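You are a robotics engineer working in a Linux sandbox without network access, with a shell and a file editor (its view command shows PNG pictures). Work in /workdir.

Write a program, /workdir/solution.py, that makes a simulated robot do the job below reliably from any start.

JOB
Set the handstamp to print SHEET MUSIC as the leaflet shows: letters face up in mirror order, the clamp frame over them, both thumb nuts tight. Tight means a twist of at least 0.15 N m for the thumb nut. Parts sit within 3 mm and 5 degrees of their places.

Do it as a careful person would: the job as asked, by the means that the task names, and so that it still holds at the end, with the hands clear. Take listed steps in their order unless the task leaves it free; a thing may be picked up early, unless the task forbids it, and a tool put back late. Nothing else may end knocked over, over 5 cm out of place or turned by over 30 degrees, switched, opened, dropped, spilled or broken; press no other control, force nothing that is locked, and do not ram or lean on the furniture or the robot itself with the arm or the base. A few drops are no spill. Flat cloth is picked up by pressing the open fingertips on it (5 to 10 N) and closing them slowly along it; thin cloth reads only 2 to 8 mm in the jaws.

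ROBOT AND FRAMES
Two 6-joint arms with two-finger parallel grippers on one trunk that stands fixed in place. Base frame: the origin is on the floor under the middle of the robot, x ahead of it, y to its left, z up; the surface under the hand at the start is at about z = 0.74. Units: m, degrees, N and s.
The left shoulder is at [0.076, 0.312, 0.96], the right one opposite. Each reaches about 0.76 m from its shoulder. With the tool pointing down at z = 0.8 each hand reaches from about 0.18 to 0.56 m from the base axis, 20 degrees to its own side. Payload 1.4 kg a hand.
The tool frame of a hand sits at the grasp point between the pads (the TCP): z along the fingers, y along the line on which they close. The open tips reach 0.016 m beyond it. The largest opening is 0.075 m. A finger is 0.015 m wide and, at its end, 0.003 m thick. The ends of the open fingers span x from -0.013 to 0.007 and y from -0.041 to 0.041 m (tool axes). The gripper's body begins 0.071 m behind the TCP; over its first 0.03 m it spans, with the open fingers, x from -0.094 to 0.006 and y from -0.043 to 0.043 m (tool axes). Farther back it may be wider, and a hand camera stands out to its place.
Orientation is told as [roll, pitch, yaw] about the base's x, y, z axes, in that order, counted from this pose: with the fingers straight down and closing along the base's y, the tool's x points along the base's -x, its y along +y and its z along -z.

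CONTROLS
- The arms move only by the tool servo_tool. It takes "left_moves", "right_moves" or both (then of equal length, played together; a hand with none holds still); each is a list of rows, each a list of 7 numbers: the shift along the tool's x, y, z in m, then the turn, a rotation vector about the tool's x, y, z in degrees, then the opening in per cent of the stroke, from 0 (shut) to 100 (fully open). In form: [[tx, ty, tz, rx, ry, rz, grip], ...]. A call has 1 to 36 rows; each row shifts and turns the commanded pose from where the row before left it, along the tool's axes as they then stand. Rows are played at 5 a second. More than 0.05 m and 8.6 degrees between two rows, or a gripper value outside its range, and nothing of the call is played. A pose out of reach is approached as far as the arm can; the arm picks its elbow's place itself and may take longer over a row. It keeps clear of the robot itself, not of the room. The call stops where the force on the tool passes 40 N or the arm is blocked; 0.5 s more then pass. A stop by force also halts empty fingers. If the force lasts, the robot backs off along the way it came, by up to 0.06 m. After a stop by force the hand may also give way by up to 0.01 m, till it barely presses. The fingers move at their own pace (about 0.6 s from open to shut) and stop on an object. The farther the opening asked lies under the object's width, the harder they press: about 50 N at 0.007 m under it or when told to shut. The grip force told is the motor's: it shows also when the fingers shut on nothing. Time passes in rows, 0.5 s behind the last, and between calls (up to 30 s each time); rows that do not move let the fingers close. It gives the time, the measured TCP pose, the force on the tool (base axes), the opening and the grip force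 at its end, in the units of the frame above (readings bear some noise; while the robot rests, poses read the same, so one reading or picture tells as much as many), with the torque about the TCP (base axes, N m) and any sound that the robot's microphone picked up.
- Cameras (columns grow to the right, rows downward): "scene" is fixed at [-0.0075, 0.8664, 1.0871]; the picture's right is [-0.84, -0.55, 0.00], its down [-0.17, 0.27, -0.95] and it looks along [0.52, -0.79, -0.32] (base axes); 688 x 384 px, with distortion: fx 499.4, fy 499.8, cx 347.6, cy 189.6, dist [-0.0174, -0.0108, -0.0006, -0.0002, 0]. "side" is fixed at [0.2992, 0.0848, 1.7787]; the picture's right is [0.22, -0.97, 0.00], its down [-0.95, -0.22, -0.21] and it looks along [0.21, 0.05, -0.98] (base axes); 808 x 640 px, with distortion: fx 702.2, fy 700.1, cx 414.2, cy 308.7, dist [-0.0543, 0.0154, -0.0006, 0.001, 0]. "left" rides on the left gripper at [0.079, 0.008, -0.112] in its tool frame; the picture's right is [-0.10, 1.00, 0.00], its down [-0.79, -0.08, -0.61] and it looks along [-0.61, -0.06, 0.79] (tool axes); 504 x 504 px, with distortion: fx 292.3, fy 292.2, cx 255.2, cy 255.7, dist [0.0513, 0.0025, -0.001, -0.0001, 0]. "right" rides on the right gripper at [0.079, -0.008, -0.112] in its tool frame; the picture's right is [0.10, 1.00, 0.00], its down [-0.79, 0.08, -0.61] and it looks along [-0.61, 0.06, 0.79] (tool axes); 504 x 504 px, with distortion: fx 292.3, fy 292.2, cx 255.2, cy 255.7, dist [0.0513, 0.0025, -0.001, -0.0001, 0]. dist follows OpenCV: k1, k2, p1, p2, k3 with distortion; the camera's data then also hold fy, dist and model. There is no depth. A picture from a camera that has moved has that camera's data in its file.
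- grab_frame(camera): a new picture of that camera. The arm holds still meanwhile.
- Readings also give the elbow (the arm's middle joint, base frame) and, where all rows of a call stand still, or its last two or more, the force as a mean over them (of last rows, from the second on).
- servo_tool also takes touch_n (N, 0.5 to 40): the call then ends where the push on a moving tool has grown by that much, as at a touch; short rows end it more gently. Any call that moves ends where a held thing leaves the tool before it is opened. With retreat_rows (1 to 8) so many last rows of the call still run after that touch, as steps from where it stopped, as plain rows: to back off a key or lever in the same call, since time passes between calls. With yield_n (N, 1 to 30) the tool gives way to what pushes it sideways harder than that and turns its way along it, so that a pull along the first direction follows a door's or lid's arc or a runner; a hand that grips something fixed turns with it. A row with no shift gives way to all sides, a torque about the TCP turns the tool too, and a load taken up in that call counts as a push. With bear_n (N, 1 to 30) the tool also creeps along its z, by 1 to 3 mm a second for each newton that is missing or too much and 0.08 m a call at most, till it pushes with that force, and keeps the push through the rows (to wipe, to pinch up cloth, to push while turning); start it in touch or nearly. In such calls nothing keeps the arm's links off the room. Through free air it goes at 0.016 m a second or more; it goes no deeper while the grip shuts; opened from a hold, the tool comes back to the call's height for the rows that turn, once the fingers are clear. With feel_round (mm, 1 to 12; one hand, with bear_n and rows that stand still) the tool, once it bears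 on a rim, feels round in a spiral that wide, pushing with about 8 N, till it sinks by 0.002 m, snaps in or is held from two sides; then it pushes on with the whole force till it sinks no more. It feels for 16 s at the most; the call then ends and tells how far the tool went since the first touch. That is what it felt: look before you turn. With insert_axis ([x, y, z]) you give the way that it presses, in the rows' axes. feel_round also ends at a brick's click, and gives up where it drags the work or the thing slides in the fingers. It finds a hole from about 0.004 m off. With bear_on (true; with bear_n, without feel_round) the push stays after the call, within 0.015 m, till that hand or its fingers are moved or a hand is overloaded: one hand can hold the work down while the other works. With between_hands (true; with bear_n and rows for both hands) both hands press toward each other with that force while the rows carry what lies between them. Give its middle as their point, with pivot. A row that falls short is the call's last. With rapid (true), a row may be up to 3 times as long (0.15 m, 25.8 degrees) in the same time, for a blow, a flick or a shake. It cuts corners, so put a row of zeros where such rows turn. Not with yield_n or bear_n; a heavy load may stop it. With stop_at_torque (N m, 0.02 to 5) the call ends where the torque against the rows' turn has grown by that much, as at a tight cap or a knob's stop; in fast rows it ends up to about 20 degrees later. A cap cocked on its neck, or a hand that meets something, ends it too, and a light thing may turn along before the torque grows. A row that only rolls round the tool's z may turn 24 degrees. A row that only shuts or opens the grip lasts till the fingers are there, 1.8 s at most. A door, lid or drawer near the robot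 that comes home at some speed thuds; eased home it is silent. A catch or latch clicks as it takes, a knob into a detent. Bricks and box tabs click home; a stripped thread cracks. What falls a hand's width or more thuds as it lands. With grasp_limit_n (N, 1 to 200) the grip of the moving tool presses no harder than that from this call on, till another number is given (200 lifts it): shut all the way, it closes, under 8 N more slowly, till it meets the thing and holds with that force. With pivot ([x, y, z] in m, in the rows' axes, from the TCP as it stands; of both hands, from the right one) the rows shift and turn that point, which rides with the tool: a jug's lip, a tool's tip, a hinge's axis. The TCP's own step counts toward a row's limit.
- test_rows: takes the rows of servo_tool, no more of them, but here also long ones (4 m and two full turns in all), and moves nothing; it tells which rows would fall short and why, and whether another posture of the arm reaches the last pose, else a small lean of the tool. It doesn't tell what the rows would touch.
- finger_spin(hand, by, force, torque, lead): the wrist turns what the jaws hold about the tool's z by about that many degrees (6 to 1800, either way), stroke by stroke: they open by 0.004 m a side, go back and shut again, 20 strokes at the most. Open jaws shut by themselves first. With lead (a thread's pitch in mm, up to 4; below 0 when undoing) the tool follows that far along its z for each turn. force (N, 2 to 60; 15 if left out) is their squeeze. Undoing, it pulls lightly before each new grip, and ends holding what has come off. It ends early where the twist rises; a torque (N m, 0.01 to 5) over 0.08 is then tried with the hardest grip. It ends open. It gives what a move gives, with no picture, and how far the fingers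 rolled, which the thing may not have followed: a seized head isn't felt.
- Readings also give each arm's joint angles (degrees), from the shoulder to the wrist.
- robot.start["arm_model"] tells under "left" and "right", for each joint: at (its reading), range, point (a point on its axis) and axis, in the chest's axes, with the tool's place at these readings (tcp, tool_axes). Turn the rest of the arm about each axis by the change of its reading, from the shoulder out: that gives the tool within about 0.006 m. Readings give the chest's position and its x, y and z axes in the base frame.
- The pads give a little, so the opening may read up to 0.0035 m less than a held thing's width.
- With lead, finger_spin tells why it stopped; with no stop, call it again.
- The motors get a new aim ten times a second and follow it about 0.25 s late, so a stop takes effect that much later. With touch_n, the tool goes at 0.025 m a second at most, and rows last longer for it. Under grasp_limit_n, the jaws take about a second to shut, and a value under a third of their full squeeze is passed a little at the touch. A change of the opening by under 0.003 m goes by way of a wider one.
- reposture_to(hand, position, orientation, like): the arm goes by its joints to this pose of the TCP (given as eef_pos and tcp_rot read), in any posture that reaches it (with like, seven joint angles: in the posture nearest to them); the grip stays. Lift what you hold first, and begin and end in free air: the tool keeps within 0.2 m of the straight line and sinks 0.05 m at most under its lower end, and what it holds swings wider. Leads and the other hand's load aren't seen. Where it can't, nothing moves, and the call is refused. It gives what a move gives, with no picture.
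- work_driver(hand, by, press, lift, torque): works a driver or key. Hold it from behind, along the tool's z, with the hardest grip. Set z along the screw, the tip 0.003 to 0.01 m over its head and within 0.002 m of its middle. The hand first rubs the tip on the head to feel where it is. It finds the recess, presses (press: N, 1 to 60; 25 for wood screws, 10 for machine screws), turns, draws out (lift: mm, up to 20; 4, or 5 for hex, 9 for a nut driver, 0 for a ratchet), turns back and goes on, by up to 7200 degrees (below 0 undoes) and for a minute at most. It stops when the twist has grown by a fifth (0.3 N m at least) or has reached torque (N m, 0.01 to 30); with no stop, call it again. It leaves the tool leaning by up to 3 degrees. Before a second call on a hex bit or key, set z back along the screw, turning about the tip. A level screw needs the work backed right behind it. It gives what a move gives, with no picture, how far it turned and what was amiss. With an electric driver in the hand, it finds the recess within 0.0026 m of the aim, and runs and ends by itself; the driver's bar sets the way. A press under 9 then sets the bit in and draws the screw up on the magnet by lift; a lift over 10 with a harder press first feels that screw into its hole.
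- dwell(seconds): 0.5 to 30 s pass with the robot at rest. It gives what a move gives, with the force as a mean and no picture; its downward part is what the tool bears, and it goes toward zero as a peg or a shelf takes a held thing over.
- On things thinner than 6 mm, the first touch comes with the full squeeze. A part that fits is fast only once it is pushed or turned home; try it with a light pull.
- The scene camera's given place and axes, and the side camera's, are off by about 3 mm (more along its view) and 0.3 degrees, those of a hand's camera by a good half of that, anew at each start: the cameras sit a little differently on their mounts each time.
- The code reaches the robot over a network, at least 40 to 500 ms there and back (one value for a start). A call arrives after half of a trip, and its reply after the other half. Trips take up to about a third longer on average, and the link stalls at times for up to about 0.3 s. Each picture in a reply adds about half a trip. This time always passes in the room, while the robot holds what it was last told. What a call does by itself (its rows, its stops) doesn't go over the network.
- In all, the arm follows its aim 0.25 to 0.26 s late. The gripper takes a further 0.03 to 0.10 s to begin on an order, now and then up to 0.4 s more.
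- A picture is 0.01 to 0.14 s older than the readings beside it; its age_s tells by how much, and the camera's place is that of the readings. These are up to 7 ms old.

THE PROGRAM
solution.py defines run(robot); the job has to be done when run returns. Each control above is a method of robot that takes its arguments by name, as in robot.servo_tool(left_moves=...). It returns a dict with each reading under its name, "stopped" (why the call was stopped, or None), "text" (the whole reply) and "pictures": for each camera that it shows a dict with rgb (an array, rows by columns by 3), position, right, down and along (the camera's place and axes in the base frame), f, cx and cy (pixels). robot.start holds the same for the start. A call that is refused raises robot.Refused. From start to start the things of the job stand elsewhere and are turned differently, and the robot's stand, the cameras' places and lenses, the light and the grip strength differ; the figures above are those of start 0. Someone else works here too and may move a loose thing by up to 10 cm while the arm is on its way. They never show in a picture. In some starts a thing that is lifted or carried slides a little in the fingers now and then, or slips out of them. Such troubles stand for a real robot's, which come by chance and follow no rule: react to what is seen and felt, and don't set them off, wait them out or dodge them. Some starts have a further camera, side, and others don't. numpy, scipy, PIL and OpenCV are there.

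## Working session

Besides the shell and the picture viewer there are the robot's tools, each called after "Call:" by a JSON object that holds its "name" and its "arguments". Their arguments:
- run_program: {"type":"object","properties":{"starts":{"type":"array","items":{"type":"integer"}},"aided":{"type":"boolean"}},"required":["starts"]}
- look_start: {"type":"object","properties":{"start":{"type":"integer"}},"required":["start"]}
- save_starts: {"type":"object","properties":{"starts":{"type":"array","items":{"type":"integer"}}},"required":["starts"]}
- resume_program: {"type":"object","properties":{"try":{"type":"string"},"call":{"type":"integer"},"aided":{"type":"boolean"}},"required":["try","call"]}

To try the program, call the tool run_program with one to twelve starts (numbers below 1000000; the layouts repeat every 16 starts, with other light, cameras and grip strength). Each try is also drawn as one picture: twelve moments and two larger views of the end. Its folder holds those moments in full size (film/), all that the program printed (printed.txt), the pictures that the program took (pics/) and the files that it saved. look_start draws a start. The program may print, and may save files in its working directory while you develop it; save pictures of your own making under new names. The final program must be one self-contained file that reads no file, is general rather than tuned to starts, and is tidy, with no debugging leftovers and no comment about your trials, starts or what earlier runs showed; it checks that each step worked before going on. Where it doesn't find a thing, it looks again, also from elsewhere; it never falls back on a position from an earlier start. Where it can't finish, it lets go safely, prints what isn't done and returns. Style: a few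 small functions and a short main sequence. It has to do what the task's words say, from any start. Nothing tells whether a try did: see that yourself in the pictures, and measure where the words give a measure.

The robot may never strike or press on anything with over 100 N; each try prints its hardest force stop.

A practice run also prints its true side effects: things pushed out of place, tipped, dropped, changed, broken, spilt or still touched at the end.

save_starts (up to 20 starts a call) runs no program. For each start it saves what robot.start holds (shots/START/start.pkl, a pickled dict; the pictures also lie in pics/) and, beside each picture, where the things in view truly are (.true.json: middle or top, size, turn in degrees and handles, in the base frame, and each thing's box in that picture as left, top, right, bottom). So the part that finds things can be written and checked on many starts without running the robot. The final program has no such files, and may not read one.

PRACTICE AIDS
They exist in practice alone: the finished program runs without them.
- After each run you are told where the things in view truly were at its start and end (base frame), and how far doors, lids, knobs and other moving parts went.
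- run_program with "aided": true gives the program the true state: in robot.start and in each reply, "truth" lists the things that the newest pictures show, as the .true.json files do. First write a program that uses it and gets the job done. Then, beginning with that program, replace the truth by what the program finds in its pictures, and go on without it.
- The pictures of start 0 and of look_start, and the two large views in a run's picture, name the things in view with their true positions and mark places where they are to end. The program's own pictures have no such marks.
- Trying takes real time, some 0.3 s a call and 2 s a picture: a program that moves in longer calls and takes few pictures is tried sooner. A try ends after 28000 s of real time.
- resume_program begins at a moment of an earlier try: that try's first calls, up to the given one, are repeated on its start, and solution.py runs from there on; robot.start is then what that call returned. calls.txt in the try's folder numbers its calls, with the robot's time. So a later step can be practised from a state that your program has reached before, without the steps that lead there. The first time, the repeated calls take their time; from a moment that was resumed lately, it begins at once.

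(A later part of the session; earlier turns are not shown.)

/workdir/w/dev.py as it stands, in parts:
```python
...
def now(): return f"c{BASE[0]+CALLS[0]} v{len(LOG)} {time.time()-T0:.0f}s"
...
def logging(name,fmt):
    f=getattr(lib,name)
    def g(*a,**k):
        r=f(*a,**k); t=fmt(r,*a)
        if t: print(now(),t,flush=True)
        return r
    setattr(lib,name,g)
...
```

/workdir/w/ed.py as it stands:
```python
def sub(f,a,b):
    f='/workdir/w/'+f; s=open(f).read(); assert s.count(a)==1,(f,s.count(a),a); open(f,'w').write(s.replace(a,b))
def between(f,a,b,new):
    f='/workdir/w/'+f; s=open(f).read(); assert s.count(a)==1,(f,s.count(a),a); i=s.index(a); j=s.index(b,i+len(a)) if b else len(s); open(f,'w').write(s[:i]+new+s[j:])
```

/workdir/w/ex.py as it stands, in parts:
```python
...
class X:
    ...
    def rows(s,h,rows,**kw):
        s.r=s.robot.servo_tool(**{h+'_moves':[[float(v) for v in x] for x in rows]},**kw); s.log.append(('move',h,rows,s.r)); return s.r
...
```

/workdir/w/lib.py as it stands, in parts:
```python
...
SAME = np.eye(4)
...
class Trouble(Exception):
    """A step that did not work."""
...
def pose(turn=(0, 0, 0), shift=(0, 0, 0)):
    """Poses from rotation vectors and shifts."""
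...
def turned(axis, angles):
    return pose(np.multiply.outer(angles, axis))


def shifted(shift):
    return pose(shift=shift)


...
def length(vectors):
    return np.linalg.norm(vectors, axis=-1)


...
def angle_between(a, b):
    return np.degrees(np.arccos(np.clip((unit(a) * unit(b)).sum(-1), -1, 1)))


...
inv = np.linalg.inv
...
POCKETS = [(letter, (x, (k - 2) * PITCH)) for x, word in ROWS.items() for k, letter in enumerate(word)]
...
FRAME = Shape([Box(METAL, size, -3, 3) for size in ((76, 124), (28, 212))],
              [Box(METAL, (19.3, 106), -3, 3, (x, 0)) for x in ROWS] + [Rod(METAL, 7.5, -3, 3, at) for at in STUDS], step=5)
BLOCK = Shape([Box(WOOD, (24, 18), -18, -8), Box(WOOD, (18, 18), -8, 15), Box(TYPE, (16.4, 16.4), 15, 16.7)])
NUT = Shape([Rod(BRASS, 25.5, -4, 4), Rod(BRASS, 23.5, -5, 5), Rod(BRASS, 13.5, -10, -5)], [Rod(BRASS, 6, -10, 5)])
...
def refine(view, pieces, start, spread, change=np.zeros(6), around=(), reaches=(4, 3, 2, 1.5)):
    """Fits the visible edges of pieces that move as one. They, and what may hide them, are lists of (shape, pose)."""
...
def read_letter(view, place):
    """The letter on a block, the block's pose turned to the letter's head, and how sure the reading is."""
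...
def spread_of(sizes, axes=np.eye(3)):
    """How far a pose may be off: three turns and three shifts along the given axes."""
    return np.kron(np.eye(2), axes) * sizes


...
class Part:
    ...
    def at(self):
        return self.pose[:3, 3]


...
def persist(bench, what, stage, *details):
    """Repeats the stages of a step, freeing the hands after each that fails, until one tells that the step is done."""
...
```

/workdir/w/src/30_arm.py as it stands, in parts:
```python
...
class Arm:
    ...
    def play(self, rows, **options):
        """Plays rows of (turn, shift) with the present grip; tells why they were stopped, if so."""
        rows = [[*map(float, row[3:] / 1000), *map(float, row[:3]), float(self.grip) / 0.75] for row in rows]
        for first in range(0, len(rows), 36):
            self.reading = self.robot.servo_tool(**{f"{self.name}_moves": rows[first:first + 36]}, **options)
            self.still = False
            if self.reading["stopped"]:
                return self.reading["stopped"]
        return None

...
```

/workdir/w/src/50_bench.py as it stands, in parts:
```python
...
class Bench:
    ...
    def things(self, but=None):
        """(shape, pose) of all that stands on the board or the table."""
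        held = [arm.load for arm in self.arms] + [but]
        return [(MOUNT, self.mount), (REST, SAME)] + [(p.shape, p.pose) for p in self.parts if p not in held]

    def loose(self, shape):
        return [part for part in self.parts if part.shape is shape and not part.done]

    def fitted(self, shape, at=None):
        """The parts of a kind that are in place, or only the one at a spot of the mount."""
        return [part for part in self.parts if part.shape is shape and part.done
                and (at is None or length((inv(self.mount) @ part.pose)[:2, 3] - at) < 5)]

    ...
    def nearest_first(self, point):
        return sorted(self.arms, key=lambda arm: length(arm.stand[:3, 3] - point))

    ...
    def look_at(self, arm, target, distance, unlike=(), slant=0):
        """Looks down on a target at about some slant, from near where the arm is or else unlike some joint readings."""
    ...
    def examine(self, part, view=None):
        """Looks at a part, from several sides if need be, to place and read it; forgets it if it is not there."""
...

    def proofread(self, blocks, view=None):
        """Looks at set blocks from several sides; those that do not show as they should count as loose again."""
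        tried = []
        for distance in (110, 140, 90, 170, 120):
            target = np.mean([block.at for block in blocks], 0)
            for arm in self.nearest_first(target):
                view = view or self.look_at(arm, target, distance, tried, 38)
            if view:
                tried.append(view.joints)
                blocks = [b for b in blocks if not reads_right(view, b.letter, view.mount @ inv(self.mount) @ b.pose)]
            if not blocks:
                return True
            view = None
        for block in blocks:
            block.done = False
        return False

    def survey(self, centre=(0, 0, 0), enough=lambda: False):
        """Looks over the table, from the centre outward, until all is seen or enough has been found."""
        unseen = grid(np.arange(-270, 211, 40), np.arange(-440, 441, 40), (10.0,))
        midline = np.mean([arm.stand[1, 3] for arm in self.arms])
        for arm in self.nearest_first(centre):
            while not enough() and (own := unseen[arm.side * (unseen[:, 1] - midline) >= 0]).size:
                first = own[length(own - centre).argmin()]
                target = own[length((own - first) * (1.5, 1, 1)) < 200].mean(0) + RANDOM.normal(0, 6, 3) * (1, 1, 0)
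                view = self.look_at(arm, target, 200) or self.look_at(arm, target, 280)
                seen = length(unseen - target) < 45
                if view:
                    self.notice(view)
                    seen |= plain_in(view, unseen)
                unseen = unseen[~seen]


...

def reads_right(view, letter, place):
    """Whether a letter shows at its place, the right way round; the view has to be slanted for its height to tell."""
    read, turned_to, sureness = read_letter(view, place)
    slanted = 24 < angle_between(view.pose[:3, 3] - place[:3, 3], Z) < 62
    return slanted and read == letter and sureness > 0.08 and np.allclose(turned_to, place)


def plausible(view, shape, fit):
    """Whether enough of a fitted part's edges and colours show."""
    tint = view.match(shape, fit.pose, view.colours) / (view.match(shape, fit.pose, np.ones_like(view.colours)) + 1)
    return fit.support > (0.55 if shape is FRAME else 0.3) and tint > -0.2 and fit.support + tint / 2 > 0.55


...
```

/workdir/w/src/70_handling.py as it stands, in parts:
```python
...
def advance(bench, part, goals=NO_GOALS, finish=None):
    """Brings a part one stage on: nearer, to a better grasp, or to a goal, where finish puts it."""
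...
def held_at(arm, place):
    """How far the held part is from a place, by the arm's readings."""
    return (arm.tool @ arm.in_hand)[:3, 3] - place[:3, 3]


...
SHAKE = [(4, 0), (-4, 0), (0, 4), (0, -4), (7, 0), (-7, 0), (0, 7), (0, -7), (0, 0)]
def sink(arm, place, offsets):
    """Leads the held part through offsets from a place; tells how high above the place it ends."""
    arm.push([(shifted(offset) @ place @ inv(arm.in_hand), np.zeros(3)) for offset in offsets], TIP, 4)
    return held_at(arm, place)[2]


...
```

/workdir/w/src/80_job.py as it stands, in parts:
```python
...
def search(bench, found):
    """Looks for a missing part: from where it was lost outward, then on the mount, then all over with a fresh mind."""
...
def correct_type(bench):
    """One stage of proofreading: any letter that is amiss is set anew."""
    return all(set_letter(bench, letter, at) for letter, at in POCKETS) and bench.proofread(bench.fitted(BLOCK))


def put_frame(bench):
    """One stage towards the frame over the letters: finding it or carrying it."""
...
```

```bash
cd /workdir/w; cat src/60_plan.py
```

```text
# ---------------------------------------------------------------------------------------- planning

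TIP = np.array([0, 0, 16])
GAP = 18                                # the open fingers stand this much wider than the part
NEVER = 1e6


def about(point, turns):
    return combos(shifted(point), turns, shifted(-np.asarray(point)))


def clearance(tools, opening, things):
    """The least gap between the hand and the table, the board and the things, for each tool pose."""
    local = hand_points(opening, 4 if things else 99)
    points = carry(tools, local)
    gaps = np.minimum(points[..., 2] - TABLE_Z, inside_area(points) + 15)
    low = points[..., 2] < SAFE_Z
    points, low_gaps = points[low], gaps[low]
    for shape, place in [(BOARD, SAME)] + things:
        shape, inside = SLAB if shape is MOUNT else shape, carry(place, shape.edge)
        near = np.all([(p > a - 12) & (p < b + 12) for p, a, b in zip(points.T, inside.min(0), inside.max(0))], 0)
        low_gaps[near] = np.minimum(low_gaps[near], shape.distance(carry(inv(place), points[near])))
    gaps[low] = low_gaps
    return (gaps - 0.025 * length(local - TIP)).min(-1)


def raised(tools, way):
    """Tool poses drawn back in the steepest direction in which the fingers slide off a part."""
    across = tools[..., :3, 1]
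    return shifted(way * unit(Z - across[..., 2:] * across)) @ tools


def effort(arm, tools, openings, things, slack=0):
    """What it costs to bring the tool to each pose with these openings: more if cramped, slanted, far or unlucky."""
    shape, tools = tools.shape[:-2], tools.reshape(-1, 4, 4)
    cost, slant = np.full(len(tools), NEVER), angle_between(tools[:, :3, 2], -Z)
    index = np.nonzero((slant < 67 + 2 * slack) & (np.abs(tools[:, 2, 1]) < 0.7))[0]
    room, gap = np.minimum(arm.solve(tools[index])[1], arm.solve(raised(tools[index], 50))[1] + 4), NEVER
    index, room = index[room > 6 - slack], room[room > 6 - slack]
    for opening, around in [(max(openings), [])] + [(opening, things) for opening in openings if things]:
        gap = np.minimum(gap, clearance(tools[index], opening, around))
        index, room, gap = (values[gap > 0.7 - slack / 2] for values in (index, room, gap))
    cost[index] = (slant[index] / 30) ** 2 + 5 / np.clip(gap, 0.5, 8) + 40 / np.minimum(room, 45)
    for joints in arm.mishaps:
        cost[index] += 4 * np.exp(-(length(arm.solve(tools[index])[0] - joints) / 20) ** 2)
    return cost.reshape(shape)


def pinches(at, turns, tilts, depths):
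    """Tool poses whose fingertips reach some depths past a point of a part."""
    return combos(shifted(at), turned(Z, turns), turned(Y, tilts), DOWN, shifted(np.outer(depths, Z) - TIP))


class Grasps:
    """The ways to hold a kind of part: tool poses in the part's frame, each with a cost."""

    def __init__(self, shape, width, tools, cost):
        free = shape.distance(carry(tools, hand_points(width + 1))).min(-1) > 0
        self.width, self.tools, self.cost = width, tools[free], np.resize(cost, len(tools))[free]


GRASPS = {BLOCK: Grasps(BLOCK, 18, pinches((0, 0, 8), (0, 90, 180, 270), np.arange(-135, 136, 5), (10, 6, 3)), (0, 0.5, 2)),
          NUT: Grasps(NUT, 25.5, pinches((0, 0, 0), np.arange(0, 360, 15), np.arange(-55, 56, 5), (6, 4)), (0, 0.5)),
          FRAME: Grasps(FRAME, 28, np.vstack([pinches((0, y, 0), (90, 270), np.arange(-45, 46, 7.5), (5, 3.5, 2, 0))
                                              for y in (78, -78)]), (0, 1, 3, 6))}


def pick_options(bench, arm, part):
    """For each grasp, the cheapest tool pose to pick a part up with, and its cost; the closing line may slope a little."""
    grasps, skews = GRASPS[part.shape], np.array([0, 8, -8, 16, -16, 24, -24])
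    tools = (part.pose @ grasps.tools)[:, None]
    across, pinch = tools[..., :3, 1], shifted(carry(tools, [0.6 * TIP])[..., 0, :])
    tools = pinch @ pose(skews[:, None] * unit(np.cross(across, Z))) @ inv(pinch) @ tools
    cost = effort(arm, tools, [grasps.width + GAP], bench.things()) + (skews / 9) ** 2
    return tools[np.arange(len(tools)), cost.argmin(1)], cost.min(1) + grasps.cost


def long_reach(bench, arm, part, opening):
    """The tool pose, in any orientation, that best reaches a part, and its merit: below 0 the hand is cramped."""
    low, high = np.array([(-90, 20, -60, 0, 0), (90, 65, 60, 12 * (part.shape is BLOCK and upright(part.pose)), 5)])
    tries = RANDOM.uniform(low, high, (20000, 5))
    for _ in range(5):
        yaw, slant, roll, height, depth = tries.T
        tools = (shifted(part.at + np.outer(height, Z)) @ turned(Z, yaw) @ turned(Y, -slant) @ DOWN
                 @ turned(Z, roll) @ shifted(np.outer(depth, Z) - TIP))
        room = np.minimum(arm.solve(tools)[1], arm.solve(raised(tools, 50))[1] + 2)
        merit = 5 * np.minimum(room - 2, 0) + 0.3 * np.minimum(room, 15)
        keep = np.argsort(-merit)[:1500]
        merit = (merit + 0.3 * depth - 0.1 * height - 6 * tools[:, 2, 1] ** 2)[keep]
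        merit += np.minimum(clearance(tools[keep], opening, bench.things()), 6)
        best = keep[np.argsort(-merit)[:30]]
        tries = np.clip(tries[best].repeat(50, 0) + RANDOM.normal(0, (4, 1.5, 4, 1, 1), (1500, 5)), low, high)
    return merit.max(), arm, tools[best[0]]


def free_spots(bench, part):
    """Roomy spots on the ground, well apart, where a part can be set down for a while."""
    spots = grid(np.arange(-230, 131, 20), np.arange(-320, 321, 20), (0.0,))
    spots[:, 2] = ground(spots)
    room = np.min([np.min([s.distance(carry(inv(place), spots + 10 * Z)) for s in shape.solids], 0)
                   for shape, place in bench.things(part)], 0)
    edge = np.abs(BOARD.solids[0].excess(spots)[:, :2].max(-1))
    reach = np.sort([length((spots - arm.stand[:3, 3])[:, :2]) for arm in bench.arms], 0)
    merit = np.minimum(room, 75) - 0.1 * np.abs(reach[0] - 390) - 0.15 * np.maximum(reach[1] - 480, 0)
    merit[(edge < 22) | (room < 40)], chosen = -NEVER, []
    while len(chosen) < 6 and merit.max() > -NEVER:
        chosen.append(spots[merit.argmax()])
        merit[length(spots - chosen[-1]) < 90] = -NEVER
    if not chosen:
        raise Trouble("there is no free spot on the table")
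    return shifted(chosen)


def free_places(bench, part):
    """Poses at the free spots: standing, and for a lying block also lying as it does. The frame has its rest."""
    if part.shape is FRAME:
        return ON_REST @ turned(Z, (0, 180))
    rests = RESTING[part.shape][:1]
    if part.shape is BLOCK and not upright(part.pose):
        lying = at_rest(BLOCK, shifted(-part.at) @ part.pose)
        rests = rests + [lying]
    return combos(free_spots(bench, part), turned(Z, np.arange(0, 360 if part.shape is BLOCK else 1, 30)), rests)


# A block that is let go on an edge of its foot, tipped like this, comes to stand.
TIPPED = np.vstack([about((x, y, -18), pose(16 * np.cross(Z, unit(np.array([x, y, 0])))))
                    for x, y in ((12, 0), (-12, 0), (0, 9), (0, -9))])


class Route:
    """The cheapest ways to bring a part to one of its goals, with stops on the table to grasp it anew.

    A goal is a list of poses, in the mount's frame, that the part has to pass; the last is its place.
    Without goals the part only has to come to stand at a free spot.
    """
    STOP = 12

    def __init__(self, bench, part, goals):
        self.bench, self.part, self.goals, self.grasps, self.stops = bench, part, goals, GRASPS[part.shape], None
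        self.onward = [self.placing(arm, bench.mount @ goals, self.grasps.tools).min(0, initial=NEVER) for arm in bench.arms]

    def placing(self, arm, goals, grasps, slack=0):
        """The cost for each goal and grasp."""
        openings = [self.grasps.width + GAP] + [self.grasps.width - 1] * (goals.shape[1] > 1)
        return effort(arm, goals[:, None] @ grasps[:, None], openings, self.bench.things(self.part), slack).mean(-1)

    def allow_stops(self):
        if self.stops is not None:
            return
        places = free_places(self.bench, self.part)
        standing = places[:, 2, 2] > 0.8
        tipped = np.nonzero(standing & (self.part.shape is BLOCK and not upright(self.part.pose)))[0]
        self.stops = np.vstack([places, combos(places[tipped], TIPPED)])[:, None]
        comes_to = np.concatenate([np.arange(len(places)), tipped.repeat(len(TIPPED))])
        holds = [self.placing(arm, self.stops, self.grasps.tools) for arm in self.bench.arms]
        for _ in range(3):
            leave = np.min([(h[:len(places)] + o + self.grasps.cost).min(1) for h, o in zip(holds, self.onward)], 0)
            leave[standing] *= len(self.goals) > 0
            self.from_stop = self.STOP + leave[comes_to] + 2 * (np.arange(len(comes_to)) >= len(places))
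            self.onward = [np.minimum(o, (h + self.from_stop[:, None]).min(0)) for h, o in zip(holds, self.onward)]

    def first_pick(self):
        """The arm, the tool pose and the grasp to pick the part up with, if there are any."""
        tools, costs = zip(*[pick_options(self.bench, arm, self.part) for arm in self.bench.arms])
        if np.add(costs, self.onward).min() > self.STOP + 7:
            self.allow_stops()
        total = np.add(costs, self.onward)
        which, grasp = np.unravel_index(total.argmin(), total.shape)
        self.cost = total.min()
        return total.min() < NEVER / 9 and (self.bench.arms[which], tools[which][grasp], self.grasps.tools[grasp])

    def next_place(self, arm):
        """For the part as it lies in the hand: where to put it, and whether that is a goal."""
        grasp = inv(arm.in_hand)[None]
        direct = self.placing(arm, self.bench.mount @ self.goals, grasp, 4)[:, 0]
        least = direct.min(initial=NEVER)
        if least > self.STOP:
            self.allow_stops()
            by_stop = self.placing(arm, self.stops, grasp, 4)[:, 0] + np.minimum(self.from_stop, 999)
            if by_stop.min() + 4 < min(least, NEVER / 9):
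                return self.stops[by_stop.argmin(), -1], False
        if least > NEVER / 9:
            raise Trouble("there is no place to put it")
        return self.goals[direct.argmin(), -1], True


NO_GOALS = np.zeros((0, 1, 4, 4))


def plan_stroke(bench, nut):
    """The arm, and its tool poses 5 degrees apart, for a long and easy clockwise stroke at a nut."""
    leans = pinches((0, 0, 0), [0], np.arange(-50, 51, 10), [3])
    strokes, options = nut.pose @ turned(Z, np.arange(180, -181, -5)) @ leans[:, None], []
    for arm in bench.arms:
        cost = effort(arm, strokes, [GRASPS[NUT].width + GAP], bench.things(nut))
        for count in range(13, 34, 4):
            means = np.lib.stride_tricks.sliding_window_view(cost, count, 1).mean(-1)
            lean, first = np.unravel_index(means.argmin(), means.shape)
            options.append((means.min() + 120 / count, arm, strokes[lean, first:first + count]))
    cost, arm, stroke = min(options, key=lambda option: option[0])
    if cost > NEVER / 99:
        raise Trouble("there is no room to turn it")
    return arm, stroke


def cornered(place, lean, back, up):
    """A block's pose at its pocket: tipped onto the near right corner of its foot, drawn back from there, and raised."""
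    corner = place[:3, 3] - (12, 9, 18)
    return shifted((back, back, up)) @ about(corner, pose(lean * np.array([5, -6, 0])))[0] @ place


def pocket_goals(letter, at):
    places = combos(shifted((*at, POCKET_Z + 18)), turned(Z, (0, 180) if letter in SYMMETRIC else (0,)))
    return np.array([[cornered(place, 1, 4.5, 8), cornered(place, 1, 0, 4), place] for place in places])
```

```bash
cd /workdir/w; cat src/70_handling.py src/80_job.py
```

```text
# ---------------------------------------------------------------------------------------- handling

def above(arm, tool):
    """The tool pose drawn out far enough to travel."""
    rise = raised(tool, 1)[2, 3] - tool[2, 3]
    return raised(tool, max(SAFE_Z - lowest(arm, tool), 35) / rise)


def approach(bench, arm, tool):
    bench.go(arm, arm.solve(above(arm, tool))[0])


def withdraw(arm):
    goal = above(arm, arm.tool)
    arm.move(goal, 12)
    arm.settle(goal, 5)


def descend(arm, tool):
    """Comes down to a tool pose in two stages, of which the second makes good the lag of the first."""
    if not (arm.move(raised(tool, 15)) or arm.move(tool, 6)):
        arm.settle(tool, 2)
    if arm.short_of(tool) > 7:
        raise Trouble("the hand did not get down to it")


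def holding(arm):
    return 8 < arm.opening < 48


def check_hold(bench, arm, first=False):
    """Looks how the part lies in the fingers; gives the view."""
    shape, view = arm.load.shape, bench.look(arm)
    if not holding(arm):
        raise Trouble("it slipped out of the fingers")
    start, best = arm.tool @ arm.in_hand, None
    spread = spread_of([4, 10, 3, 4, 1, 4] if first else [1, 10, 1, 4, 0.5, 4], arm.tool[:3, :3])
    for attempt in range(5):
        guess = seek(view, shape, start, spread)[0] if attempt > 1 else np.zeros(6)
        fit = refine(view, [(shape, SAME)], start, spread, guess, bench.things(), (8, 6) * (attempt == 1) + (4, 3, 2, 1.5))
        best = fit if best is None or fit.support > best.support else best
        if best.support > 0.75 or attempt > 1 and best.support > 0.6:
            break
    if best.support < 0.3 or abs(arm.opening - GRASPS[shape].width) > 4:
        raise Trouble("it does not lie well in the fingers")
    arm.in_hand = inv(arm.tool) @ best.pose
    return view


def take(bench, arm, part, tool, opening):
    """Closes the fingers on a part, after a last look at it, and lifts it."""
    planned, letter = part.pose, part.letter
    approach(bench, arm, tool)
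    view = bench.look(arm)
    if bench.refit(view, part) is False:
        bench.examine(part, view)
        raise Trouble("it does not lie where it did")
    bench.notice(view)
    change = twist(inv(planned) @ part.pose)
    if length(change[:3]) > 15 or length(change[3:]) > 12 or part.letter != letter or part not in bench.parts:
        raise Trouble("it lies otherwise than it did")
    arm.grip = opening
    descend(arm, part.pose @ inv(planned) @ tool)
    arm.open_to(0, grasp_limit_n=200)
    arm.load, arm.in_hand = part, inv(arm.tool) @ part.pose
    withdraw(arm)
    if not holding(arm):
        raise Trouble("the fingers did not get hold of it")


def release(arm):
    """Opens the fingers a little and draws them off."""
    arm.load = None
    arm.open_to(arm.opening + GAP)
    withdraw(arm)
    arm.open_to(75)


def set_down(bench, arm, place):
    """Sets the held part on the ground, lets go and looks how it has come to lie."""
    part, tool = arm.load, place @ inv(arm.in_hand)
    approach(bench, arm, tool)
    arm.move(raised(tool, 12))
    arm.push([(tool, -force * Z) for force in (0, 0.7, 1.5, 1.5, 0.3)], arm.in_hand[:3, 3])
    if not holding(arm):
        raise Trouble("it slipped out of the fingers")
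    if (arm.tool @ arm.in_hand)[2, 3] > place[2, 3] + 12:
        raise Trouble("the hand did not get down to the table")
    part.pose = at_rest(part.shape, place, [(REST, SAME)])
    release(arm)
    bench.examine(part, bench.look(arm))


def set_aside(bench, arm):
    """Sets the held part down at a free spot, the same way up as it was picked."""
    part = arm.load
    places = free_places(bench, part)
    if part.shape is not FRAME:
        places = combos(free_spots(bench, part), turned(Z, np.arange(0, 360, 15)), at_rest(part.shape, shifted(-part.at) @ part.pose))
    cost = effort(arm, places @ inv(arm.in_hand), [arm.opening + GAP], bench.things(), 4)
    set_down(bench, arm, places[cost.argmin()] if cost.min() < NEVER else part.pose)


def fetch(bench, part):
    """Brings a part to a free spot that lies too far off, or too cramped, for a proper grasp."""
    opening = 44 if part.shape is NUT or upright(part.pose) else 58
    merit, arm, tool = max((long_reach(bench, arm, part, opening) for arm in bench.arms), key=lambda option: option[0])
    if merit < -8 or part.shape is FRAME:
        bench.examine(part)
        raise Trouble("it is out of reach")
    take(bench, arm, part, tool, opening)
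    set_aside(bench, arm)


def advance(bench, part, goals=NO_GOALS, finish=None):
    """Brings a part one stage on: nearer, to a better grasp, or to a goal, where finish puts it."""
    route = Route(bench, part, goals)
    if not (first := route.first_pick()):
        return fetch(bench, part)
    arm, tool, grasp = first
    take(bench, arm, part, tool, GRASPS[part.shape].width + GAP)
    miss = carry(arm.in_hand @ grasp, [TIP])[0] - TIP
    arm.in_hand = shifted(miss * (1, 0, 1)) @ inv(grasp)        # the pads square the part up and centre it
    check_hold(bench, arm, first=True)
    place, final = route.next_place(arm)
    (finish if final else set_down)(bench, arm, place)


def recover(bench):
    """Frees the hands after a step that failed."""
    for arm in bench.arms:
        if length(arm.joints - PARKED) > 15:
            arm.mishaps.append(arm.joints)
        if lowest(arm, arm.tool) < SAFE_Z - 15:
            withdraw(arm)
        if arm.load and holding(arm):
            set_aside(bench, arm)
        elif arm.load:
            bench.forget(arm.load, arm.tool[:3, 3])
        arm.load = None
        if arm.grip < 75:
            arm.open_to(75)


def held_at(arm, place):
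    """How far the held part is from a place, by the arm's readings."""
    return (arm.tool @ arm.in_hand)[:3, 3] - place[:3, 3]


# The way of a block into its pocket: its lean, how far back and up it is, and its push along x, y and z.
SEATING = [(1.3, 4.5, 12, 0, 0, 0), (1.3, 4.5, 6, 0, 0, 0), (1.3, 4.5, 6, 0, 0, -0.5), (1.3, 4.5, 7, 0, 0, -1.5),
           (1.2, 1, 6, -2.5, 0, -1.5), (1.2, 1, 6, -2.5, 0, -1.5), (1.1, 0, 6, -0.5, -2.5, -1.5), (1, 0, 6, -0.5, -2.5, -1.5),
           (1, 0, 5, -2.5, -0.5, -2), (1, 0, 5, -2.5, -0.5, -2), (1, 0, 4, -0.5, -2.5, -2), (0.6, 0, 2, -1, -1, -3),
           (0, 0, 0, 0, 0, -5), (0, 0, 0, 0, 0, -5), (0, 0, 0, 0, 0, -0.7)]


def dip(arm, mount, place, stages):
    """Leads the held block through stages of its way into a pocket."""
    corner = carry(arm.in_hand @ inv(place), [place[:3, 3] - (12, 9, 18)])[0]
    arm.push([(mount @ cornered(place, *s[:3]) @ inv(arm.in_hand), mount[:3, :3] @ s[3:]) for s in stages], corner, 8)
    return held_at(arm, mount @ place)


def seat_block(bench, arm, place):
    """Dips a corner of the block's foot into the pocket, slides it into the pocket's corner and presses it home."""
    block = arm.load
    for attempt in range(3):
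        approach(bench, arm, bench.mount @ cornered(place, 1.3, 4.5, 8) @ inv(arm.in_hand))
        view = check_hold(bench, arm)
        mount = shifted(attempt * np.array([1, 1, -1])) @ view.mount
        arm.move(mount @ cornered(place, 1.3, 4.5, 20) @ inv(arm.in_hand), 10)
        pressed = dip(arm, mount, place, SEATING[:-1])
        if holding(arm) and length(pressed[:2]) < 7 and -8 < pressed[2] < 5:
            dip(arm, mount, place, SEATING[-1:])
            block.pose, block.done = bench.mount @ place, True
            release(arm)
            return bench.proofread([block], bench.look(arm))
        withdraw(arm)
        if attempt or not view.registered:
            bench.check_mount(arm)
    raise Trouble("it did not go into its pocket")


SHAKE = [(4, 0), (-4, 0), (0, 4), (0, -4), (7, 0), (-7, 0), (0, 7), (0, -7), (0, 0)]


def sink(arm, place, offsets):
    """Leads the held part through offsets from a place; tells how high above the place it ends."""
    arm.push([(shifted(offset) @ place @ inv(arm.in_hand), np.zeros(3)) for offset in offsets], TIP, 4)
    return held_at(arm, place)[2]


def seat_frame(bench, arm, place):
    """Lowers the frame over the blocks and onto the studs, shaking it off any ledge, and lets it go."""
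    frame, place = arm.load, shifted((FRAME_Z - place[2, 3]) * Z) @ place
    for _ in range(4):
        approach(bench, arm, bench.mount @ place @ inv(arm.in_hand))
        arm.move(shifted(34 * Z) @ bench.mount @ place @ inv(arm.in_hand), 10)
        goal = check_hold(bench, arm).mount @ place
        sink(arm, goal, [(0, 0, height) for height in (29, 22, 13)] + [(x, y, 12) for x, y in SHAKE])
        if sink(arm, goal, [(0, 0, 8)]) < 14:
            sink(arm, goal, [(0, 0, 1)])
            check_hold(bench, arm)
            if carry(arm.tool @ arm.in_hand, [(0, y, -3) for _, y in STUDS])[:, 2].max() < STUD_Z - 4:
                frame.pose, frame.done = bench.mount @ place, True
                return release(arm)
        withdraw(arm)
    raise Trouble("it did not go over the blocks")


def start_nut(bench, arm, place):
    """Touches the nut to the stud, looks how far off it is and tries anew, until it slides onto the stud's tip."""
    nut = arm.load
    approach(bench, arm, bench.mount @ place @ inv(arm.in_hand))
    arm.move(shifted(24 * Z) @ bench.mount @ place @ inv(arm.in_hand), 10)
    for _ in range(12):
        goal = check_hold(bench, arm).mount @ place
        error = held_at(arm, goal)
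        if length(error[:2]) < 2.5 and error[2] < 2.5:
            nut.pose, nut.done = bench.mount @ place, True
            return release(arm)
        if error[2] < 12:
            arm.move(shifted((12 - error[2]) * Z) @ arm.tool)
        arm.move(shifted(11 * Z) @ goal @ inv(arm.in_hand), 10)
        sink(arm, goal, [(0, 0, 8), (0, 0, 3), (0, 0, -3)])
    raise Trouble("it did not go onto its stud")


TWIST = 0.22            # N m beyond the arm's own friction; the job asks for 0.15
CLUTCH = 42             # with this grip, in N, the pads slip on a nut before its thread is strained


def turn_nut(arm, tools, **options):
    """Turns the gripped nut, pressing the mount down so that it stays; gives the twist that the arm reads."""
    stopped = arm.push([(tool, -5 * Z) for tool in tools], TIP, 20, **options)
    return np.inf if stopped else arm.read("moment")[2]


def pull_up(arm, tools, idle):
    """Turns a nut that resists on in small steps; tells whether the twist grew enough."""
    most = 0
    for tool in tools:
        most = max(most, np.nan_to_num(turn_nut(arm, [tool]), posinf=0) - idle)
        if most > 1.5 * TWIST:
            break
    return most > TWIST


def tighten(bench, nut):
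    """Runs a nut down stroke by stroke until it is tight."""
    nut.pose = shifted((*nut.at[:2], NUT_Z))
    arm, stroke = plan_stroke(bench, nut)
    approach(bench, arm, stroke[0])
    back = inv(bench.mount)
    arm.grip, mounts, twists = GRASPS[NUT].width + GAP, [twist(bench.look(arm).mount @ back)], [0.07]
    descend(arm, shifted(mounts[0][3:] * (1, 1, 0)) @ stroke[0])
    for _ in range(900 // len(stroke)):
        mounts.append(twist(bench.look(arm).mount @ back))
        turn, shift = np.split(np.median(mounts[-3:], 0), 2)
        tools = pose(turn * Z, (shift - np.clip(shift, -1, 1)) * (1, 1, 0)) @ stroke
        arm.follow(arm.solve(tools[:1])[0])
        arm.open_to(0, grasp_limit_n=CLUTCH)
        if arm.opening < 18:
            release(arm)
            bench.forget(nut, nut.at)
            raise Trouble("it has come off its stud")
        idle = min(np.median(twists), 0.15)
        if twists[-1] < idle + TWIST / 2:
            twists.append(turn_nut(arm, tools[4::4], stop_at_torque=0.2))
        elif pull_up(arm, tools[1:11], idle):
            release(arm)
            return True
        else:
            twists.append(idle)
        arm.open_to(GRASPS[NUT].width + GAP)
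        reached = length(tools[:, :3, 1] - arm.tool[:3, 1]).argmin()
        arm.follow(arm.solve(tools[:reached + 1:4][::-1])[0])
    release(arm)
    raise Trouble("it does not get tight")


# --------------------------------------------------------------------------------------------- job

def persist(bench, what, stage, *details):
    """Repeats the stages of a step, freeing the hands after each that fails, until one tells that the step is done."""
    failures, tidy = 0, True
    for arm in bench.arms:
        arm.mishaps = []
    for _ in range(40):
        try:
            if not tidy:
                recover(bench)
                tidy = True
            if stage(bench, *details):
                return
        except Trouble as trouble:
            print(f"{what}: {trouble}")
            failures, tidy = failures + 1, False
            if failures > 12:
                break
    raise Trouble(f"{what} does not succeed")


def search(bench, found):
    """Looks for a missing part: from where it was lost outward, then on the mount, then all over with a fresh mind."""
    bench.survey(bench.lost_at, enough=found)
    tried = []
    for arm in bench.arms * 2:
        if not found() and (view := bench.look_at(arm, bench.mount[:3, 3] + 40 * X, 190, tried, 20)):
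            tried.append(view.joints)
            bench.notice(view, on_top=True)
    if not found():
        bench.parts = [part for part in bench.parts if part.done or part.shape is FRAME]
        bench.survey()
    if not found():
        raise Trouble("it is nowhere to be seen")


def strays(bench):
    """Loose blocks and nuts that lie on the mount or on the frame."""
    return [part for part in bench.loose(BLOCK) + bench.loose(NUT) if ground(part.at[None], bench.things())[0] > 10]


def set_letter(bench, letter, at):
    """One stage towards a letter in its pocket: finding it, standing it up to be read, or carrying it."""
    def candidates():
        blocks = [block for block in bench.loose(BLOCK) if block.letter in (letter, None)]
        return sorted(blocks, key=lambda block: (block.letter == letter, upright(block.pose)))

    if bench.fitted(BLOCK, at):
        return True
    if strays(bench):
        advance(bench, strays(bench)[0])
    elif not candidates():
        search(bench, candidates)
    elif (block := candidates()[-1]).letter:
        advance(bench, block, pocket_goals(letter, at), seat_block)
    elif upright(block.pose):
        bench.examine(block)
        if block.letter is None:
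            bench.forget(block, block.at)
    else:
        advance(bench, block)


def correct_type(bench):
    """One stage of proofreading: any letter that is amiss is set anew."""
    return all(set_letter(bench, letter, at) for letter, at in POCKETS) and bench.proofread(bench.fitted(BLOCK))


def put_frame(bench):
    """One stage towards the frame over the letters: finding it or carrying it."""
    if bench.fitted(FRAME):
        return True
    if not bench.loose(FRAME):
        return search(bench, lambda: bench.loose(FRAME))
    bench.examine(bench.loose(FRAME)[0])
    for frame in bench.loose(FRAME):
        advance(bench, frame, np.array([shifted(np.outer((56, 40), Z)) @ turned(Z, turn) for turn in (0, 180)]), seat_frame)


def fasten(bench, at):
    """One stage towards a tight nut on a stud: finding it, carrying it, or turning it."""
    stud = np.array([*at, NUT_Z])
    if bench.fitted(NUT, at):
        return tighten(bench, bench.fitted(NUT, at)[0])
    if not bench.loose(NUT):
        return search(bench, lambda: bench.loose(NUT))
    nut = min(bench.loose(NUT), key=lambda part: length(part.at - stud))
    advance(bench, nut, shifted(stud + np.outer((20, 6), Z))[None], start_nut)


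def stand_back(bench):
    """Sets down whatever a hand still holds and parks both arms."""
    for _ in range(3):
        try:
            recover(bench)
            for arm in bench.arms:
                park(arm)
            return
        except Trouble as trouble:
            print(f"clearing the hands: {trouble}")


def run(robot):
    bench = Bench(robot)
    steps = [(f"setting the letter {letter}", set_letter, letter, at) for letter, at in POCKETS]
    steps += [("proofreading", correct_type), ("putting the frame on", put_frame)]
    steps += [(f"fastening the {side} nut", fasten, at) for side, at in zip(("left", "right"), STUDS)]
    try:
        for arm in bench.arms:
            bench.calibrate(arm)
        bench.survey()
        while steps:
            persist(bench, *steps[0])
            steps.pop(0)
    except Trouble as trouble:
        print(f"Stopped: {trouble}. Not done: {', '.join(step[0] for step in steps)}.")
    stand_back(bench)
```

```bash
cd /workdir/w; cat dev.py; cat ../stub.py; cat build.py ed.py
```

```text
"""dev harness: logs every View, draws overlays"""
import pickle,time,sys,os,copy,json,glob
import lib
from lib import *
np.set_printoptions(precision=2,suppress=True,linewidth=170)
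LOG=[]; CALLS=[0]; TRUTH=[None]
class Rob:
    def __init__(s,robot): s._r=robot; s.start=robot.start; s.Refused=robot.Refused
    def __getattr__(s,n):
        if n.startswith('_'): raise AttributeError(n)
        f=getattr(s._r,n)
        def g(**k):
            CALLS[0]+=1; r=f(**k)
            for l in r.get('text','').splitlines():
                if any(w in l for w in ('thud','click','crack','sound','heard')): print(now(),'SOUND',l[:120],flush=True)
            if 'truth' in r: TRUTH[0]=r['truth']
            if r.get('stopped') and 'torque grew' not in r['stopped']: print(now(),'STOP',r['stopped'][:110],flush=True)
            return r
        return g
    def __getstate__(s): return {}
_init=View.__init__
def slim(r): return {k:v for k,v in r.items() if k not in('pictures','arm_model','text')}
def logged(s,arm,picture):
    _init(s,arm,picture); s.no=len(LOG)
    os.makedirs('views',exist_ok=True); LOG.append(0)
    pickle.dump(dict(call=BASE[0]+CALLS[0],name=arm.name,reading=slim(arm.reading),picture=picture,stand=arm.stand.copy(),faults=arm.faults.copy(),shifts=list(arm.camera_shifts),
        load=arm.load and (kind(arm.load.shape),arm.in_hand.copy()),bench=BENCH[0]),open(f'views/{s.no}.pkl','wb'))
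BENCH=[None]
class Views:
    def __init__(s,run): s.d=glob.glob(f'/workdir/runs/{run}')[0]; s.old=pickle.load(open(s.d+'/views.pkl','rb')) if os.path.exists(s.d+'/views.pkl') else None
    def __len__(s): return len(s.old or os.listdir(s.d+'/views'))
    def __getitem__(s,k): return s.old[k] if s.old else pickle.load(open(f'{s.d}/views/{k%len(s)}.pkl','rb'))
def kind(s): return [n for n in 'BOARD MOUNT REST FRAME BLOCK NUT STUD SLAB'.split() if getattr(lib,n) is s][0]
def record(): View.__init__=logged
def dump(): pass
class Fake:
    start={'chest position':[0,0,.96],**{n+k:v for n in ('left','right') for k,v in (('_eef_pos',[.3,0,1.]),('_tcp_rot',[0,0,0.]))}}
def mkview(e,arm=None):
    if arm is None:
        arm=Arm(Fake,e['name']); arm.stand=e['stand']; arm.faults=e['faults']; arm.camera_shifts=e.get('shifts',[])
    arm.reading=e['reading']
    return View(arm,e['picture'])
def overlay(view,items,sc=2,col=(0,255,255)):
    im=cv2.resize(np.clip(view.rgb[:,:,::-1]*1.2,0,255).astype(np.uint8),None,fx=sc,fy=sc,interpolation=cv2.INTER_CUBIC)
    for shape,P in items:
        e=shape.edge; e=e[~shape.hides(e,(inv(P)@view.pose)[:3,3])]; u=view.project(e,P); u=u[view.sees(u)]
        for a in (u+.5)*sc-.5: im[max(0,int(round(a[1]))),max(0,int(round(a[0])))]=col
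    c,_=cv2.findContours(cv2.resize(view.clear,None,fx=sc,fy=sc),cv2.RETR_LIST,cv2.CHAIN_APPROX_SIMPLE); cv2.drawContours(im,c,-1,(255,0,255),1)
    return im
def sheet(ims,nc,out='/workdir/w/a.png'):
    ims=list(ims)
    while len(ims)%nc: ims.append(ims[0]*0)
    cv2.imwrite(out,np.vstack([np.hstack(ims[i:i+nc]) for i in range(0,len(ims),nc)]))
def label(im,t,y=16): cv2.putText(im,str(t),(4,y),0,.5,(0,0,0),3); cv2.putText(im,str(t),(4,y),0,.5,(0,255,255),1); return im
def truth(n):
    th={}
    for f in glob.glob(f'/workdir/shots/{n%16}/pics/*.true.json'):
        for t in json.load(open(f))['things']:
            if 'centre' in t: th[(t['name'],tuple(t['centre']))]=t
    m=[t for t in th.values() if t['name']=='stamp mount'][0]; o=np.array([*m['centre'][:2],.747])
    return [dict(t,at=1000*(np.array(t['centre'])-o)) for t in th.values()]
def zoom(view,items,at,mm=32,size=330):
    u=view.project(np.array([at],float))[0]; S=size/2/(mm*292/length(at-view.pose[:3,3]))
    im=cv2.warpAffine(np.clip(view.rgb[:,:,::-1]*1.15,0,255).astype(np.uint8),np.array([[S,0,size/2-S*u[0]],[0,S,size/2-S*u[1]]]),(size,size),flags=cv2.INTER_CUBIC)
    for shape,P in items:
        e=carry(P,shape.edge); e=e[view.shows(e,items)]
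        for a in (view.project(e)-u)*S+size/2:
            if abs(a).max()<2000: cv2.circle(im,tuple(a.round().astype(int).tolist()),1,(255,0,0),-1)
    return im
def _shape(n): return getattr(lib,n)
Shape.__reduce__=lambda s:(_shape,(kind(s),))
BASE=[0]
def save(bench,name):
    for a in bench.arms: a.reading=slim(a.reading)
    pickle.dump((bench,BASE[0]+CALLS[0]),open(name+'.pkl','wb')); print('==',name,'call',BASE[0]+CALLS[0],'t',max(a.reading['t'] for a in bench.arms),'cpu',round(time.process_time()),flush=True)
def load(robot,f):
    bench,BASE[0]=pickle.load(open(glob.glob('/workdir/runs/'+f+'.pkl')[0],'rb'))
    for a in bench.arms: a.robot=robot; a.reading=slim(robot.start); a.aim=getattr(a,'aim',None); a.told=getattr(a,'told',a.joints)
    BENCH[0]=bench
    return modern(bench)
def modern(b):
    if not hasattr(b,'mount'):
        b.mount=SAME; b.parts=[b.frame]+b.parts
        for a in b.arms: a.mishaps=[]
    for a in b.arms: a.still=False
    return b
def show(bench,n):
    T=truth(n)
    for q in bench.parts:
        t=min(T,key=lambda t:length(t['at']-q.at))
        print(' ',kind(q.shape),q.letter,t['name'][:9],(q.at-t['at']).round(1),'tilt %.0f/%d'%(angle_between(q.pose[:3,2],Z),t['tilt']))
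def F(arm): return f"F{arm.read('ft_force')} M{arm.read('moment')} op {arm.opening:.1f} t {arm.reading['t']} {arm.reading['stopped']}"
def prepare(robot,n):
    b=Bench(robot); t0=time.time()
    for a in b.arms:
        b.calibrate(a); print(a.name,len(a.sightings),a.faults[:6],a.stand[:3,3]+a.faults[15:],a.reading['t'],len(LOG),round(time.time()-t0))
    b.survey(); print('survey',len(LOG),round(time.time()-t0))
    for p in list(b.parts):
        if p.shape is BLOCK and upright(p.pose) and not p.letter and p in b.parts: b.examine(p)
    print('examined',len(LOG),round(time.time()-t0)); show(b,n)
    save(b,'surveyed'); return b
def err(b,arm,goal,tag=''):
    v=check_hold(b,arm); e=twist(inv(v.bench.pose@goal)@v.held.pose)
    print(tag,'err',e,'hand',twist(inv(arm.in_hand))[3:],'sup %.2f %.2f'%(v.held.support,v.bench.support),F(arm)); return v

T0=time.time()
def desc(tool): return f"sl{angle_between(tool[:3,2],-Z):.0f}{'c' if tool[2,0]<0 else 'b'} sk{np.degrees(np.arcsin(tool[2,1])):.0f}"
def now(): return f"c{BASE[0]+CALLS[0]} v{len(LOG)} {time.time()-T0:.0f}s"
def trace():
    def wrap(name,fmt):
        f=getattr(lib,name)
        def g(*a,**k):
            print(now(),name,fmt(*a),' '.join(f"{x.name[0]}{x.joints[2]-ELBOW_BEND:.0f}" for x in a if isinstance(x,Arm) and 0),flush=True); return f(*a,**k)
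        setattr(lib,name,g)
    P=lambda p:f"{kind(p.shape)} {p.letter} {p.at.round()} up{p.pose[2,2]:.2f}"
    wrap('take',lambda b,arm,p,tool,o:f"{arm.name} {P(p)} {desc(tool)}")
    wrap('set_down',lambda b,arm,place:f"{place[:3,3].round()} up{place[2,2]:.2f} {desc(place@inv(arm.in_hand))}")
    wrap('seat_block',lambda b,arm,place:f"{place[:3,3].round()} {desc(place@inv(arm.in_hand))}")
    wrap('seat_frame',lambda b,arm,place:desc(place@inv(arm.in_hand))); wrap('start_nut',lambda b,arm,place:desc(place@inv(arm.in_hand)))
    wrap('fetch',lambda b,p:P(p)); wrap('search',lambda b,f:b.lost_at.round())

def logging(name,fmt):
    f=getattr(lib,name)
    def g(*a,**k):
        r=f(*a,**k); t=fmt(r,*a)
        if t: print(now(),t,flush=True)
        return r
    setattr(lib,name,g)
def full(robot,resume=None,upto=99):
    """the whole job with logs in log.txt; only the program's own prints and a summary go to the reply"""
    import builtins,traceback
    robot=Rob(robot); record(); trace(); out=sys.stdout; sys.stdout=open('log.txt','w')
    def tell(*a): print(now(),*a,flush=True); print(now(),*a,file=out)
    lib.print=tell
    logging('turn_nut',lambda r,arm,tools:f"turn {len(tools)} {r:.2f} op {arm.opening:.1f} {arm.tool[:3,3].round(1)}")
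    logging('check_hold',lambda r,b,arm:f"  held {twist(inv(r.mount)@arm.tool@arm.in_hand).round(1)} mount {twist(r.mount)[2:].round(1)} {'R' if r.registered else '-'} op {arm.opening:.1f}")
    logging('dip',lambda r,arm,mount,place,stages:len(stages)>1 and f"  dip {r.round(1)}")
    logging('reads_right',lambda r,view,letter,place:not r and f"  unread {letter}")
    logging('fit_mount',lambda r,*a:0<r.support<0.5 and f"  weak mount {r.support:.2f} {twist(r.pose).round(1)}")
    n=[0]; init=Bench.__init__; persist=lib.persist; cal=Bench.calibrate; sur=Bench.survey
    def init2(s,robot):
        if resume: s.__dict__.update(load(robot,resume).__dict__)
        else: init(s,robot)
        BENCH[0]=s
    Bench.__init__=init2
    first=int(resume.split('step')[1]) if resume else 0
    if resume: Bench.calibrate=lambda s,a:None; Bench.survey=lambda s:setattr(Bench,'survey',sur)
    def persist2(b,what,*a):
        n[0]+=1
        if n[0]-1<first or n[0]-1>=upto: return
        save(b,f'step{n[0]-1}'); print(what,'|',' '.join(f"{p.letter or kind(p.shape)[0].lower()}{p.at[:2].round().astype(int)}" for p in b.parts if not p.done))
        return persist(b,what,*a)
    lib.persist=persist2
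    try: lib.run(robot); save(BENCH[0],'end')
    except Exception: tell(traceback.format_exc()[-700:])
    sys.stdout.flush(); sys.stdout=out
def from_view(robot,run,k):
    e=Views(run)[k]; b=modern(e['bench']); BASE[0]=e['call']; BENCH[0]=b
    for a in b.arms: a.robot=robot
    return b
def true(robot,arm,name,near=None):
    """true pose of a thing relative to the mount (aided runs)"""
    T=robot.grab_frame(camera=arm.name)['truth']; T=T['things'] if isinstance(T,dict) else T
    M=[t for t in T if t['name']=='stamp mount']; TRUTH.append(M[0] if M else TRUTH[-1]); m=TRUTH[-1]
    C=[t for t in T if name in t['name']]
    if not C: return None
    o=np.array([*m['centre'][:2],.747]); rel=lambda t:1000*(np.array(t['centre'])-o)
    t=min(C,key=lambda t:length(rel(t)-(arm.tool[:3,3] if near is None else near)))
    return f"{rel(t).round(1)} yaw {t['yaw']-m['yaw']:.1f} tilt {t.get('tilt')} m{(1000*o[:2]).round(1)}"
import sys
open('/workdir/solution.py','w').write(f"""import os; os.environ['OMP_NUM_THREADS']='1'; os.environ['OPENBLAS_NUM_THREADS']='1'
import sys; sys.path.insert(0,'/workdir/w')
from dev import *
def run(robot): full(robot{''.join(','+a for a in sys.argv[1:])})
""")
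import glob,sys
src=''.join(open(f).read() for f in sorted(glob.glob('/workdir/w/src/*.py'))).rstrip()+'\n'
open('/workdir/w/lib.py','w').write(src)
if 'final' in sys.argv: open('/workdir/solution.py','w').write(src)
print(len(src.splitlines()),'lines')
def sub(f,a,b):
    f='/workdir/w/'+f; s=open(f).read(); assert s.count(a)==1,(f,s.count(a),a); open(f,'w').write(s.replace(a,b))
def between(f,a,b,new):
    f='/workdir/w/'+f; s=open(f).read(); assert s.count(a)==1,(f,s.count(a),a); i=s.index(a); j=s.index(b,i+len(a)) if b else len(s); open(f,'w').write(s[:i]+new+s[j:])
```

```bash
cd /workdir/w; cat > e60.py <<'EOF'
from ed import *
B='src/50_bench.py'; H='src/70_handling.py'; J='src/80_job.py'
sub(B,'''    def proofread(self, blocks, view=None):
        """Looks at set blocks from several sides; those that do not show as they should count as loose again."""
        tried = []
''','''    def proofread(self, blocks, view=None):
        """Looks at set blocks from several sides; those that do not show as they should count as loose again."""
        tried, least_slant = [], 0 if view else 24          # only a slanted view tells how high a letter stands
''')
sub(B,'''blocks = [b for b in blocks if not reads_right(view, b.letter, view.mount @ inv(self.mount) @ b.pose)]''',
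'''seen_as = view.mount @ inv(self.mount)
                blocks = [b for b in blocks if not reads_right(view, b.letter, seen_as @ b.pose, least_slant)]''')
between(B,'def reads_right(','def plausible','''def reads_right(view, letter, place, least_slant):
    """Whether a letter shows at its place, the right way round, in a view that is slanted enough."""
    read, turned_to, sureness = read_letter(view, place)
    slanted = least_slant <= angle_between(view.pose[:3, 3] - place[:3, 3], Z) < 62
    return slanted and read == letter and sureness > 0.08 and np.allclose(turned_to, place)


''')
sub(B,'''    def survey(self,''','''    def height_of(self, part):
        """How high a part that is in place on the mount truly sits, from slanted views; None if it does not show there."""
        tried, sizes = [], [2, 2, 0.5, 0.7, 0.7, 5]
        for distance in (110, 140, 90):
            for arm in self.nearest_first(part.at):
                if view := self.look_at(arm, part.at, distance + part.shape.radius / 2, tried, 45):
                    tried.append(view.joints)
                    seen_as = view.mount @ inv(self.mount)
                    around = [(shape, seen_as @ place) for shape, place in self.things(part)]
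                    fits = [refine(view, [(part.shape, SAME)], seen_as @ part.pose, spread_of(sizes), rise * np.eye(6)[5], around)
                            for rise in (-0.6, 0, 0.6, 1.2, 2)]
                    best = max(fits, key=lambda fit: fit.support)
                    if view.registered and best.support > 0.4:
                        return (inv(view.mount) @ best.pose)[2, 3]
                    break
        return None

    def survey(self,''')
sub(H,'''        sink(arm, goal, [(0, 0, height) for height in (29, 22, 13)] + [(x, y, 12) for x, y in SHAKE])
''','''        for height in (29, 22, 13):
            sink(arm, goal, [(0, 0, height)])
        for shake in SHAKES:
            sink(arm, goal, shake)
''')
sub(H,'''SHAKE = [(4, 0), (-4, 0), (0, 4), (0, -4), (7, 0), (-7, 0), (0, 7), (0, -7), (0, 0)]
''','''SHAKES = [[(way, 0, 12), (-way, 0, 12), (0, way, 12), (0, -way, 12), (0, 0, 12)] for way in (4, 7)]
''')
sub('src/30_arm.py','''            self.reading = self.robot.servo_tool(**{f"{self.name}_moves": rows[first:first + 36]}, **options)
''','''            try:
                self.reading = self.robot.servo_tool(**{f"{self.name}_moves": rows[first:first + 36]}, **options)
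            except self.robot.Refused as refusal:
                raise Trouble(f"a move was refused ({refusal})") from refusal
''')
sub('src/60_plan.py','''        self.cost = total.min()
''','')
between(J,'def put_frame(bench):','def fasten','''def put_frame(bench):
    """One stage towards the frame over the letters: finding it, carrying it, or lifting it off a letter that is amiss."""
    for frame in bench.fitted(FRAME):
        if bench.proofread(bench.fitted(BLOCK)):
            return True
        frame.done = False
    if not bench.loose(FRAME):
        return search(bench, lambda: bench.loose(FRAME))
    bench.examine(bench.loose(FRAME)[0])
    for frame in bench.loose(FRAME):
        if len(bench.fitted(BLOCK)) == len(POCKETS):
            advance(bench, frame, np.array([shifted(np.outer((56, 40), Z)) @ turned(Z, turn) for turn in (0, 180)]), seat_frame)
        elif length(frame.at - bench.mount[:3, 3]) < 70:
            advance(bench, frame)
        else:
            correct_type(bench)


''')
sub(J,'except Trouble as trouble:\n            print(f"{what}','except (Trouble, np.linalg.LinAlgError) as trouble:\n            print(f"{what}')
sub('dev.py',"lambda r,view,letter,place:not r","lambda r,view,letter,place,sl:not r")
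sub('dev.py',"    logging('fit_mount'","    logging('sink',lambda r,arm,place,offs:f\"  sink {offs[0]} {held_at(arm,place).round(1)}\")\n    logging('fit_mount'")
EOF
python3 e60.py; grep -n "\.cost" t22.py | head; python3 build.py; ls /workdir/runs | tail -30; du -sh /workdir/runs; df -h /workdir
```

```text
1667 lines
022_start1
022_start6
023_start0
024_start0
025_start0
026_start0
027_start0
028_start0
029_start0
030_start0
031_start0
032_start0
033_start1
033_start10
033_start11
033_start12
033_start2
033_start3
033_start4
033_start5
033_start6
033_start7
033_start8
033_start9
034_start10
035_start7
036_start7
037_start3
038_start3
039_start3
2.7G	/workdir/runs
Filesystem      Size  Used Avail Use% Mounted on
/dev/vda        252G  4.6G   77G   6% /
```

```bash
cd /workdir/w; python3 - <<'EOF'
from ed import *
sub('dev.py',"        return persist(b,what,*a)\n","""        persist(b,what,*a)
        if 'frame' in what: print(now(),'HEIGHT frame',b.height_of(b.fitted(FRAME)[0]))
        if 'nut' in what:
            q=b.fitted(NUT,a[1])[0]; q.pose=shifted((*q.at[:2],37)); print(now(),'HEIGHT nut',b.height_of(q))
""")
EOF
cd /workdir; python3 stub.py; cat solution.py; cp -r w/src w/src_040
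```

```text
import os; os.environ['OMP_NUM_THREADS']='1'; os.environ['OPENBLAS_NUM_THREADS']='1'
import sys; sys.path.insert(0,'/workdir/w')
from dev import *
def run(robot): full(robot)
```

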